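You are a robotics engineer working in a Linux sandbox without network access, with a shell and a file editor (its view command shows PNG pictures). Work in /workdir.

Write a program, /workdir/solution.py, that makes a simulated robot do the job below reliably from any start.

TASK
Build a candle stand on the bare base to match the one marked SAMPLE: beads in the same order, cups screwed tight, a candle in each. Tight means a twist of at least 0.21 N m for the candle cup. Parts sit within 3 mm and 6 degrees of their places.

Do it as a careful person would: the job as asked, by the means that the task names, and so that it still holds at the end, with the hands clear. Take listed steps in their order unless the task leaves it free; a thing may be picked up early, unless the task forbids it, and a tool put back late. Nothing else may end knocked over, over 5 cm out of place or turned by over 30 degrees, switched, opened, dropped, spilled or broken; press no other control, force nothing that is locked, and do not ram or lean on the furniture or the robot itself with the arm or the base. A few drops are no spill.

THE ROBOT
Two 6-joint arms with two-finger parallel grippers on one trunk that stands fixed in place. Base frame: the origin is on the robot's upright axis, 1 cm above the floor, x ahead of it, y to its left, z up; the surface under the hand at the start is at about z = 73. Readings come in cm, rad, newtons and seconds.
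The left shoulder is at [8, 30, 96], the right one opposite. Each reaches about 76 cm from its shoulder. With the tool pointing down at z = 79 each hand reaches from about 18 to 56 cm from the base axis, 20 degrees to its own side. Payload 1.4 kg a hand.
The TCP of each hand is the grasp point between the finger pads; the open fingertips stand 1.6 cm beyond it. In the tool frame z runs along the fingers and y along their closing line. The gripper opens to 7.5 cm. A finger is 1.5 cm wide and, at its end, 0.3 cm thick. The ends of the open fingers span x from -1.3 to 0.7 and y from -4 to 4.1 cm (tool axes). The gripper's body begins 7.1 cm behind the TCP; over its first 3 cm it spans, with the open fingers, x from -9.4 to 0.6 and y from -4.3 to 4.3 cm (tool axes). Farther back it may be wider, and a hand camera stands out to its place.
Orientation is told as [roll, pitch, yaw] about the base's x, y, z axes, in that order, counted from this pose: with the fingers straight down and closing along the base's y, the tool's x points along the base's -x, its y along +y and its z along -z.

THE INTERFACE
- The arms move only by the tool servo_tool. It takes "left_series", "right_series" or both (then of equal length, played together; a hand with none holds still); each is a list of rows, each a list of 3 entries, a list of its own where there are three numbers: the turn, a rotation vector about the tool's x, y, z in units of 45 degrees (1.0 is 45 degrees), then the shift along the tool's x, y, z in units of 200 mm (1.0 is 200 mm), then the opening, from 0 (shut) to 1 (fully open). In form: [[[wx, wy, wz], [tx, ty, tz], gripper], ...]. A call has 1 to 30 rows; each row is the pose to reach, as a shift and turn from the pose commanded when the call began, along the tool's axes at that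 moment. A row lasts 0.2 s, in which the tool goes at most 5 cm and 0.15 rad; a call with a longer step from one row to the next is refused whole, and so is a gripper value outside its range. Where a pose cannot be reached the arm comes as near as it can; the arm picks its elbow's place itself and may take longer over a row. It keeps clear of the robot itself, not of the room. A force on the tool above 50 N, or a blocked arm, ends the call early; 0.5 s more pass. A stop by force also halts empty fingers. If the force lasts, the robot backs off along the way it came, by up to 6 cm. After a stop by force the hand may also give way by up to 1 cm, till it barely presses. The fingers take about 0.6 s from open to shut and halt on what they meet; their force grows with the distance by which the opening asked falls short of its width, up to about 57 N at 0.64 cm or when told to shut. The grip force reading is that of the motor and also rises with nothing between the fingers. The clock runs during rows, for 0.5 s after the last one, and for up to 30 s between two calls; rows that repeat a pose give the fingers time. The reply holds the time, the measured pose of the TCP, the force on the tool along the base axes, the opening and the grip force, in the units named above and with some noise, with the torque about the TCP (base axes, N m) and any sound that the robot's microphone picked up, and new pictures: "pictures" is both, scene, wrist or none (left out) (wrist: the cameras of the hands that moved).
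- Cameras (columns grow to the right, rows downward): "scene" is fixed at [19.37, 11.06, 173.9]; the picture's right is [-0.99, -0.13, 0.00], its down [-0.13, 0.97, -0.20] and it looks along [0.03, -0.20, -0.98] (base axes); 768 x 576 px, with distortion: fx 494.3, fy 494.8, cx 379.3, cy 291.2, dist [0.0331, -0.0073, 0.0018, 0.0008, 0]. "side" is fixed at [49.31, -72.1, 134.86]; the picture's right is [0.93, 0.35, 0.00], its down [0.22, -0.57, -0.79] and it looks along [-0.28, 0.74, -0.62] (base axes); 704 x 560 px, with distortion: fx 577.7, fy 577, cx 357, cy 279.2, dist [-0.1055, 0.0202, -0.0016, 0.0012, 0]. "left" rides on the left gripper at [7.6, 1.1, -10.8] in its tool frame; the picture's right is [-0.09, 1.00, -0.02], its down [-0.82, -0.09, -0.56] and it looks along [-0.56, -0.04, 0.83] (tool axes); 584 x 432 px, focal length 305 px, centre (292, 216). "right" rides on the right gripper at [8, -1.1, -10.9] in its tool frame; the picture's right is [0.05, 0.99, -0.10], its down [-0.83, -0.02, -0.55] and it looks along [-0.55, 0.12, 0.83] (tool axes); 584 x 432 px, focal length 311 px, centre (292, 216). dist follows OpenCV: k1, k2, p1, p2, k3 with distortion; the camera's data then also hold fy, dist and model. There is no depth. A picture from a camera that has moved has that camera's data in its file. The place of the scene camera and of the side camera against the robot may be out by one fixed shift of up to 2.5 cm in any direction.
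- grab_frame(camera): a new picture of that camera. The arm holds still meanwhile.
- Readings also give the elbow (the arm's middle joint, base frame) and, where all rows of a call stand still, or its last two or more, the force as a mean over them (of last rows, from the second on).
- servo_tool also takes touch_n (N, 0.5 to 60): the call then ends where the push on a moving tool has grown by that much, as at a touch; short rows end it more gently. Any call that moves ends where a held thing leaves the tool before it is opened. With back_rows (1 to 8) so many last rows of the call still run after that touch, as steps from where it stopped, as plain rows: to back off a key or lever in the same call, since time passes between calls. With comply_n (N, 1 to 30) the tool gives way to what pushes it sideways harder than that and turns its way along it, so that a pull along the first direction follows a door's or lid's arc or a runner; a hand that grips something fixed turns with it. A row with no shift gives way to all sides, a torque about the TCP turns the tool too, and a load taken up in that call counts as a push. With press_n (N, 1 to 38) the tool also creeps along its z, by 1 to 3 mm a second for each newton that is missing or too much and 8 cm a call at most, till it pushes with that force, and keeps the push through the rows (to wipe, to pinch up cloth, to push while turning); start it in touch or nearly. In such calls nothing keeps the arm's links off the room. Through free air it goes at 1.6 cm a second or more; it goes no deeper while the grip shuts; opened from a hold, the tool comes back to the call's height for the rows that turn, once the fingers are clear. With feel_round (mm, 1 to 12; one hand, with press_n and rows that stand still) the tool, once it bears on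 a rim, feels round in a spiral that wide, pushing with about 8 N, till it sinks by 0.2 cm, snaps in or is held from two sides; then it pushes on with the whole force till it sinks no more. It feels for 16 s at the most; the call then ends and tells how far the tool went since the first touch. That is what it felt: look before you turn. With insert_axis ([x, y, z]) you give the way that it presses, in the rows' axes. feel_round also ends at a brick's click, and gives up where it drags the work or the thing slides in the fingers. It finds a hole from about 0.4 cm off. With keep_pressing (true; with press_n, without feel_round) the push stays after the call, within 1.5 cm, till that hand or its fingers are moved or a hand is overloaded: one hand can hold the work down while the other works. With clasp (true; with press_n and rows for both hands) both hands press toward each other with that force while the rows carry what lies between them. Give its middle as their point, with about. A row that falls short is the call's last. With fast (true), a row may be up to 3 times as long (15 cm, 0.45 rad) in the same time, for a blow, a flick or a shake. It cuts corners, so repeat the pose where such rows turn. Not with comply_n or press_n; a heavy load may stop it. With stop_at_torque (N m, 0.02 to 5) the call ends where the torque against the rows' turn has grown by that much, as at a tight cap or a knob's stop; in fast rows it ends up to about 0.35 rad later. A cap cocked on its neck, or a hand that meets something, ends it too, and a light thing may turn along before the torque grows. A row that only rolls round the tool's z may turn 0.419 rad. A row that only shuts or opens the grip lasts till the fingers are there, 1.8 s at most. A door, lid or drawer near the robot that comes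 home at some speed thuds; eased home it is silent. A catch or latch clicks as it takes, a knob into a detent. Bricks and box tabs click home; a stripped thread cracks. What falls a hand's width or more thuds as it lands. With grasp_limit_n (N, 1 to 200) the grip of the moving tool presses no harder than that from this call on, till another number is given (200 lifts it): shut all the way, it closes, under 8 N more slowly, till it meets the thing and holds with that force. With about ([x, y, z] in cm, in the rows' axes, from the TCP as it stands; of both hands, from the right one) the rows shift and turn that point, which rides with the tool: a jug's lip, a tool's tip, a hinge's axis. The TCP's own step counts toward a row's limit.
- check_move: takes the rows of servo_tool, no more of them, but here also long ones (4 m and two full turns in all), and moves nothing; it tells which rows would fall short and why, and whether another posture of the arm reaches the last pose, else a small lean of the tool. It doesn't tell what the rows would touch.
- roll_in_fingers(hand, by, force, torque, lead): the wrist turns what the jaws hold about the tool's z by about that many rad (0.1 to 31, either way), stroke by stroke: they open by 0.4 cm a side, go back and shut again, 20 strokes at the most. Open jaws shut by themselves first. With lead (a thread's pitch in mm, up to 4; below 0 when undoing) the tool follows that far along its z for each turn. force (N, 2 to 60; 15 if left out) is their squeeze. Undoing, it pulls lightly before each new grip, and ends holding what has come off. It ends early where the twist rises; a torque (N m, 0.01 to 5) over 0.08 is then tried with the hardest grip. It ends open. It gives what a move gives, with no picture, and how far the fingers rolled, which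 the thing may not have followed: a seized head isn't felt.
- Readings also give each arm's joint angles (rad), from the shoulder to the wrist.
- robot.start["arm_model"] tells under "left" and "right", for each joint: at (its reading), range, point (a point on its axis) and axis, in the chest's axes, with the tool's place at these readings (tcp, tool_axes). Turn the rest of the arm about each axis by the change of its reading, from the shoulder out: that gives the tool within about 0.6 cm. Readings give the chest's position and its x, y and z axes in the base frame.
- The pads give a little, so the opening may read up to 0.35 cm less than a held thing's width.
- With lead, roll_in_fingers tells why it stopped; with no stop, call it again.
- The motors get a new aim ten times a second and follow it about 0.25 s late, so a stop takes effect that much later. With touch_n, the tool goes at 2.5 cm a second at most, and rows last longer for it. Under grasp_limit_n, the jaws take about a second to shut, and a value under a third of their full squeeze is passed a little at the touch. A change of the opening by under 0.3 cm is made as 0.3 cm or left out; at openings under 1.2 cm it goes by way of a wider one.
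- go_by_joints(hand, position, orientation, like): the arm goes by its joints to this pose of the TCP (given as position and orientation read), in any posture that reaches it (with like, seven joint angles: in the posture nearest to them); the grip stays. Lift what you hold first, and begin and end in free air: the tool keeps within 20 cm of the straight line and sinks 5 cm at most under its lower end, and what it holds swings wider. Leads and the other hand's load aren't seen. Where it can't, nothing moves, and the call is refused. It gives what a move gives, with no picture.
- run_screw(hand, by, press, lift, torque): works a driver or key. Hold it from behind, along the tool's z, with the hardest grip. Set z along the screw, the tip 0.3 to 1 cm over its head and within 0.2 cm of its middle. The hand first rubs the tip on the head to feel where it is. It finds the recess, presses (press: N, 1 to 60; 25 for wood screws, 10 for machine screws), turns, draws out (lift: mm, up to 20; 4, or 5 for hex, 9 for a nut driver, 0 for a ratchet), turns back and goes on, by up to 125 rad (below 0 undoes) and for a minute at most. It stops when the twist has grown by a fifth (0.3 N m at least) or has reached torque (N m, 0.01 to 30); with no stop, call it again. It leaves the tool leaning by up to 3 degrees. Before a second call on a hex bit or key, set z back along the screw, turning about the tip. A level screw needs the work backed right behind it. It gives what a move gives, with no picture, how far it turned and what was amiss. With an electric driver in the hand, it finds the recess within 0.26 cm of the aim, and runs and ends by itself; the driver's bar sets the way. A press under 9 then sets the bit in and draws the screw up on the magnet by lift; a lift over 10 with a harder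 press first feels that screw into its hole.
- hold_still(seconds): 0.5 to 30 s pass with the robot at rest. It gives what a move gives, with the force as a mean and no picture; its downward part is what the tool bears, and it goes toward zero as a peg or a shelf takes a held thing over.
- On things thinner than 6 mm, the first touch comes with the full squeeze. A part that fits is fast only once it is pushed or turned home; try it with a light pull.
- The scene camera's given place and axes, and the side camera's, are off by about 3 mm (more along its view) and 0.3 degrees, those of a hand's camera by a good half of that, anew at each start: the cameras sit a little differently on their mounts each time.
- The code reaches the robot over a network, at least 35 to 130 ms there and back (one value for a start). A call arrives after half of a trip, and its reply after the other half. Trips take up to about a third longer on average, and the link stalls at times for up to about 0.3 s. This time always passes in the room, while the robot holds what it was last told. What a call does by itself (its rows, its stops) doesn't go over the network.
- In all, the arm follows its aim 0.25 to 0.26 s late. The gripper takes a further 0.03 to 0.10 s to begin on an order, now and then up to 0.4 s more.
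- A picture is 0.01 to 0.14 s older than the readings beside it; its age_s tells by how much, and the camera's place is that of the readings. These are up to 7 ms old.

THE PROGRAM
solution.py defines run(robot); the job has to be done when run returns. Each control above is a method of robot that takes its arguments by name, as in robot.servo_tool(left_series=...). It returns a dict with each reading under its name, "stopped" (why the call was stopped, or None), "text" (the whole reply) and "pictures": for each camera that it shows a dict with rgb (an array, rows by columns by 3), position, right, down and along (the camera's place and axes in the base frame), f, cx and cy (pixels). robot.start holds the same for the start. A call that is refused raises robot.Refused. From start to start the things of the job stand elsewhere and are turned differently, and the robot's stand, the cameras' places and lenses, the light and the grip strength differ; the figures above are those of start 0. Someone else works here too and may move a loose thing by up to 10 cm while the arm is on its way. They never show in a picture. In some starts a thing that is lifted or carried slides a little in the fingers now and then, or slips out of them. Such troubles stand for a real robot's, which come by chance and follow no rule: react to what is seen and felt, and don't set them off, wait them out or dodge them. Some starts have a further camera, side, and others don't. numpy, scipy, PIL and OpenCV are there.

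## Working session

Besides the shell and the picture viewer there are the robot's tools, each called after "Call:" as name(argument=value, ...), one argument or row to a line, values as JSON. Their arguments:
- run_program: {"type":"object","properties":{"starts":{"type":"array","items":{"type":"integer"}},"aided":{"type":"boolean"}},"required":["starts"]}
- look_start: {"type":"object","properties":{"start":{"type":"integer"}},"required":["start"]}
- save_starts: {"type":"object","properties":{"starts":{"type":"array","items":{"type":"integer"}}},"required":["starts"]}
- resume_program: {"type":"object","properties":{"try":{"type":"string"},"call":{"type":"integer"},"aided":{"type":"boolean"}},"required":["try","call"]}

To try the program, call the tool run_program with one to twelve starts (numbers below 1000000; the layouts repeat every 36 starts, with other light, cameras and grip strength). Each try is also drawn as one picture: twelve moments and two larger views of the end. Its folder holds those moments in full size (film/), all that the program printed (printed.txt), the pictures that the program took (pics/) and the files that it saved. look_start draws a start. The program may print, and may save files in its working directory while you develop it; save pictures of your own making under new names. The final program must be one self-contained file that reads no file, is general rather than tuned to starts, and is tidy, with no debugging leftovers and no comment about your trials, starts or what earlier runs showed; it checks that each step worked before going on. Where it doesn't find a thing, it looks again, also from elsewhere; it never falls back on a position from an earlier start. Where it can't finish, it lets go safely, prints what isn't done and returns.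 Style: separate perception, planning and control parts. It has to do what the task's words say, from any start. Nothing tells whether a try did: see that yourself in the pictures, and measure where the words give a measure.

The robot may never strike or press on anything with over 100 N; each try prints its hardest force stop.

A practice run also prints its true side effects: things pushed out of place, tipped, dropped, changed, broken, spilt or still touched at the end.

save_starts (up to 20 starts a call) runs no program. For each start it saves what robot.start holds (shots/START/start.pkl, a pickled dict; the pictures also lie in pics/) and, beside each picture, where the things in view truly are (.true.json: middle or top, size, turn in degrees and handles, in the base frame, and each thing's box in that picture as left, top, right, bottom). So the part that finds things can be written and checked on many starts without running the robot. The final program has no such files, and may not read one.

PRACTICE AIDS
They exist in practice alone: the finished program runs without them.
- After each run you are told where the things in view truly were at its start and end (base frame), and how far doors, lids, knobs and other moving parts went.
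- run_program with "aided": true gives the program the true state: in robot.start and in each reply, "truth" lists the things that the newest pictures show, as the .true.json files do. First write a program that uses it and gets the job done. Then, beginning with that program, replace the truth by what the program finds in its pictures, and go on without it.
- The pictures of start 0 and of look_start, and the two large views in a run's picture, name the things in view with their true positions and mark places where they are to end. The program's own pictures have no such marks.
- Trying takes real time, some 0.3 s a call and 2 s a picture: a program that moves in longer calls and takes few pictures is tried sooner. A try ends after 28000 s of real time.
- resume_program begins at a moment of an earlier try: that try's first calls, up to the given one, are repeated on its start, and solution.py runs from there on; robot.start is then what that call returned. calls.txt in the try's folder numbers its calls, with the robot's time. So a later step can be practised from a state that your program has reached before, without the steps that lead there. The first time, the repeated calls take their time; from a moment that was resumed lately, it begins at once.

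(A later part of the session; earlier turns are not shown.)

View /workdir/view/b.png

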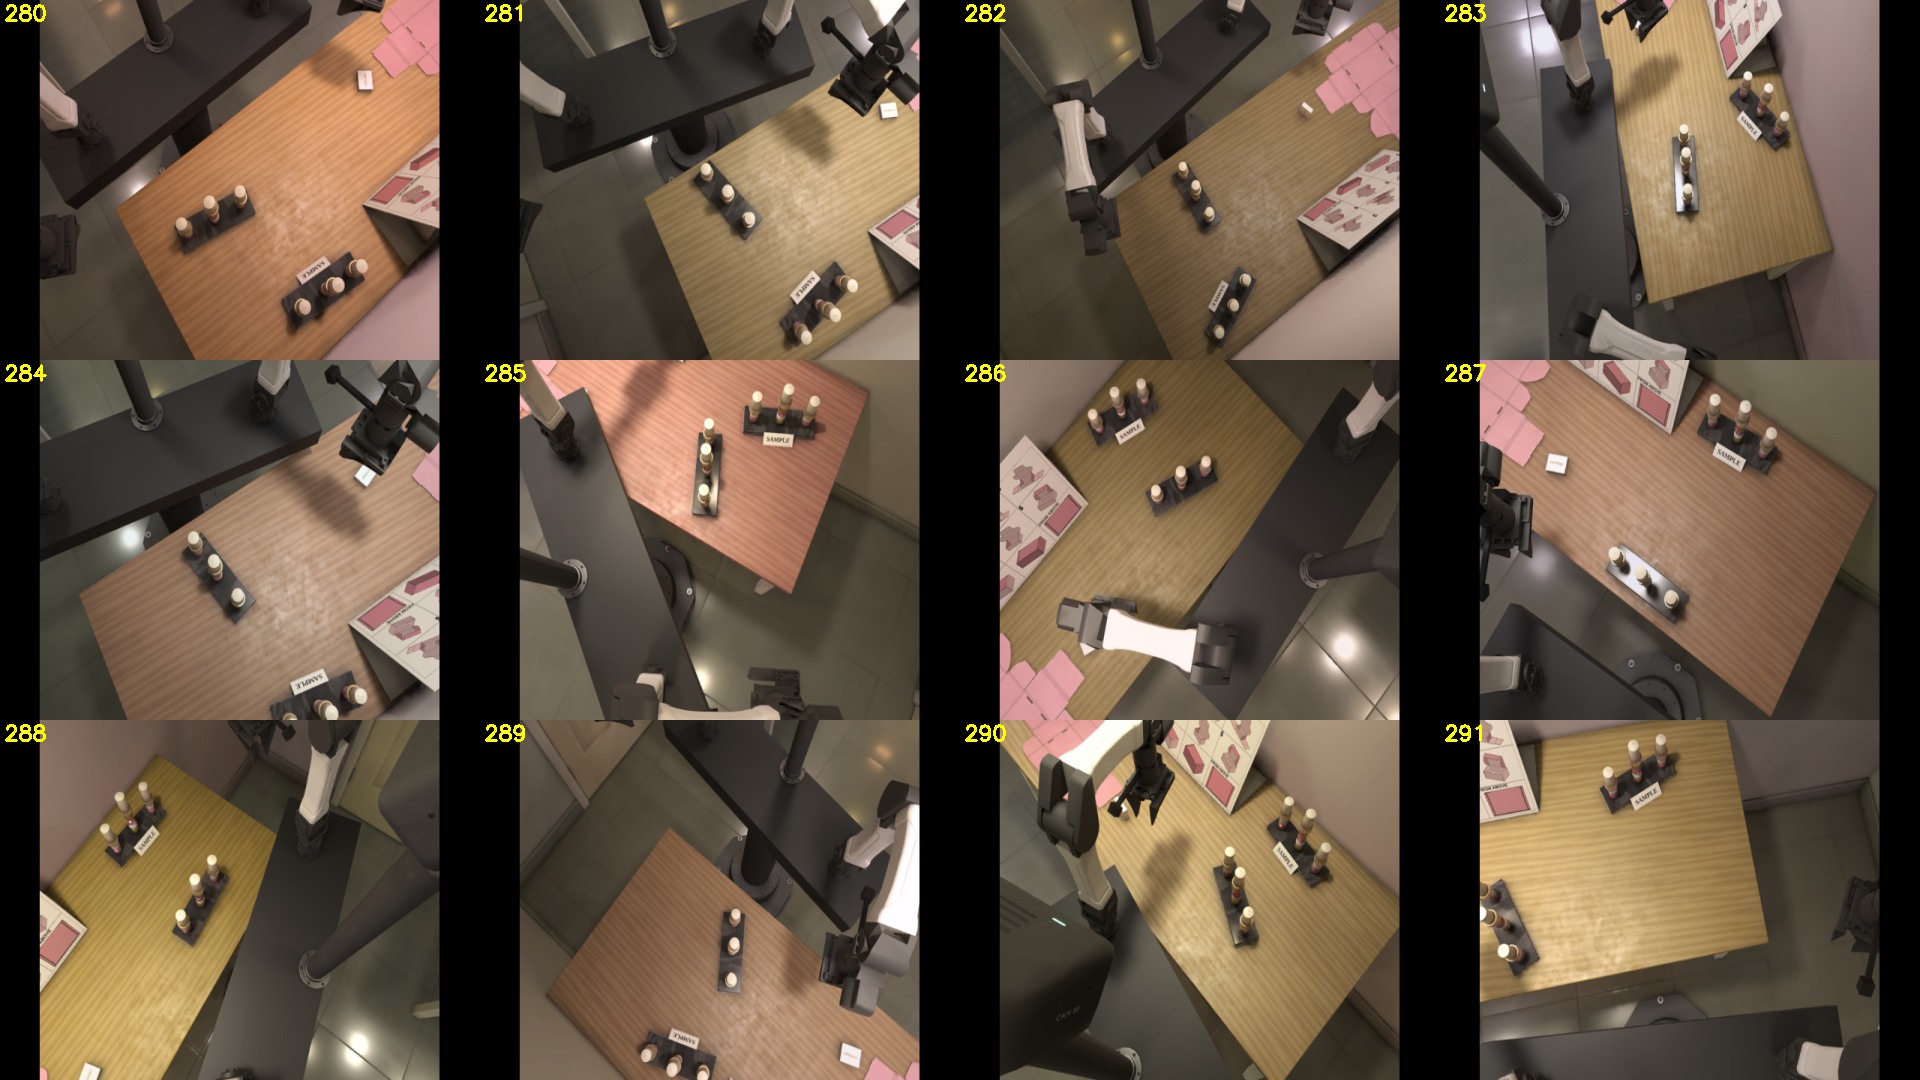

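View /workdir/view/a.png

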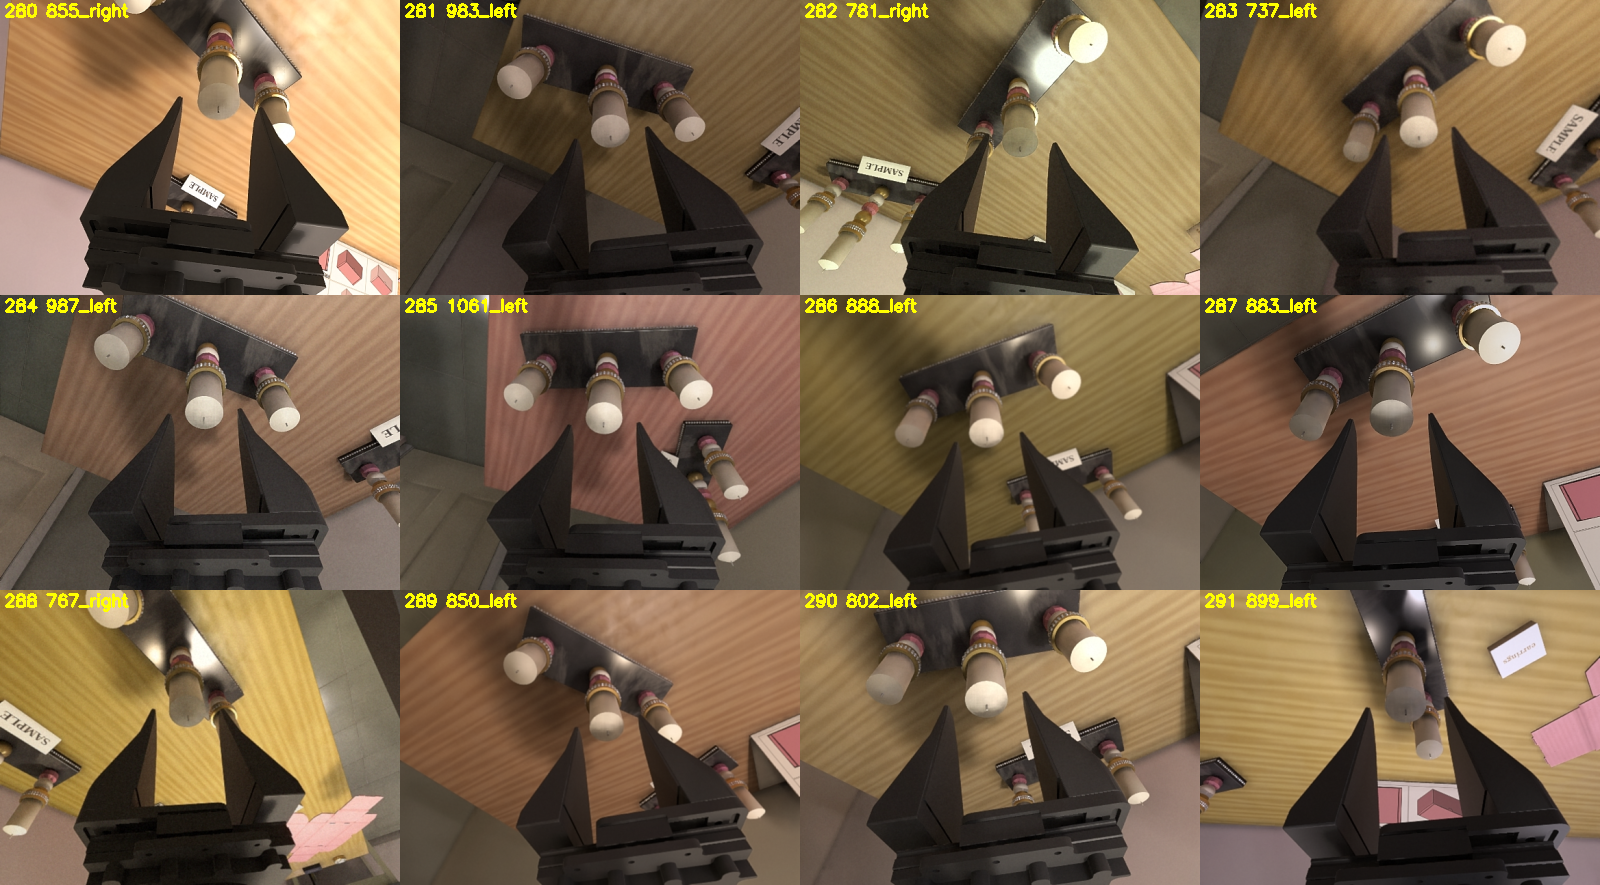

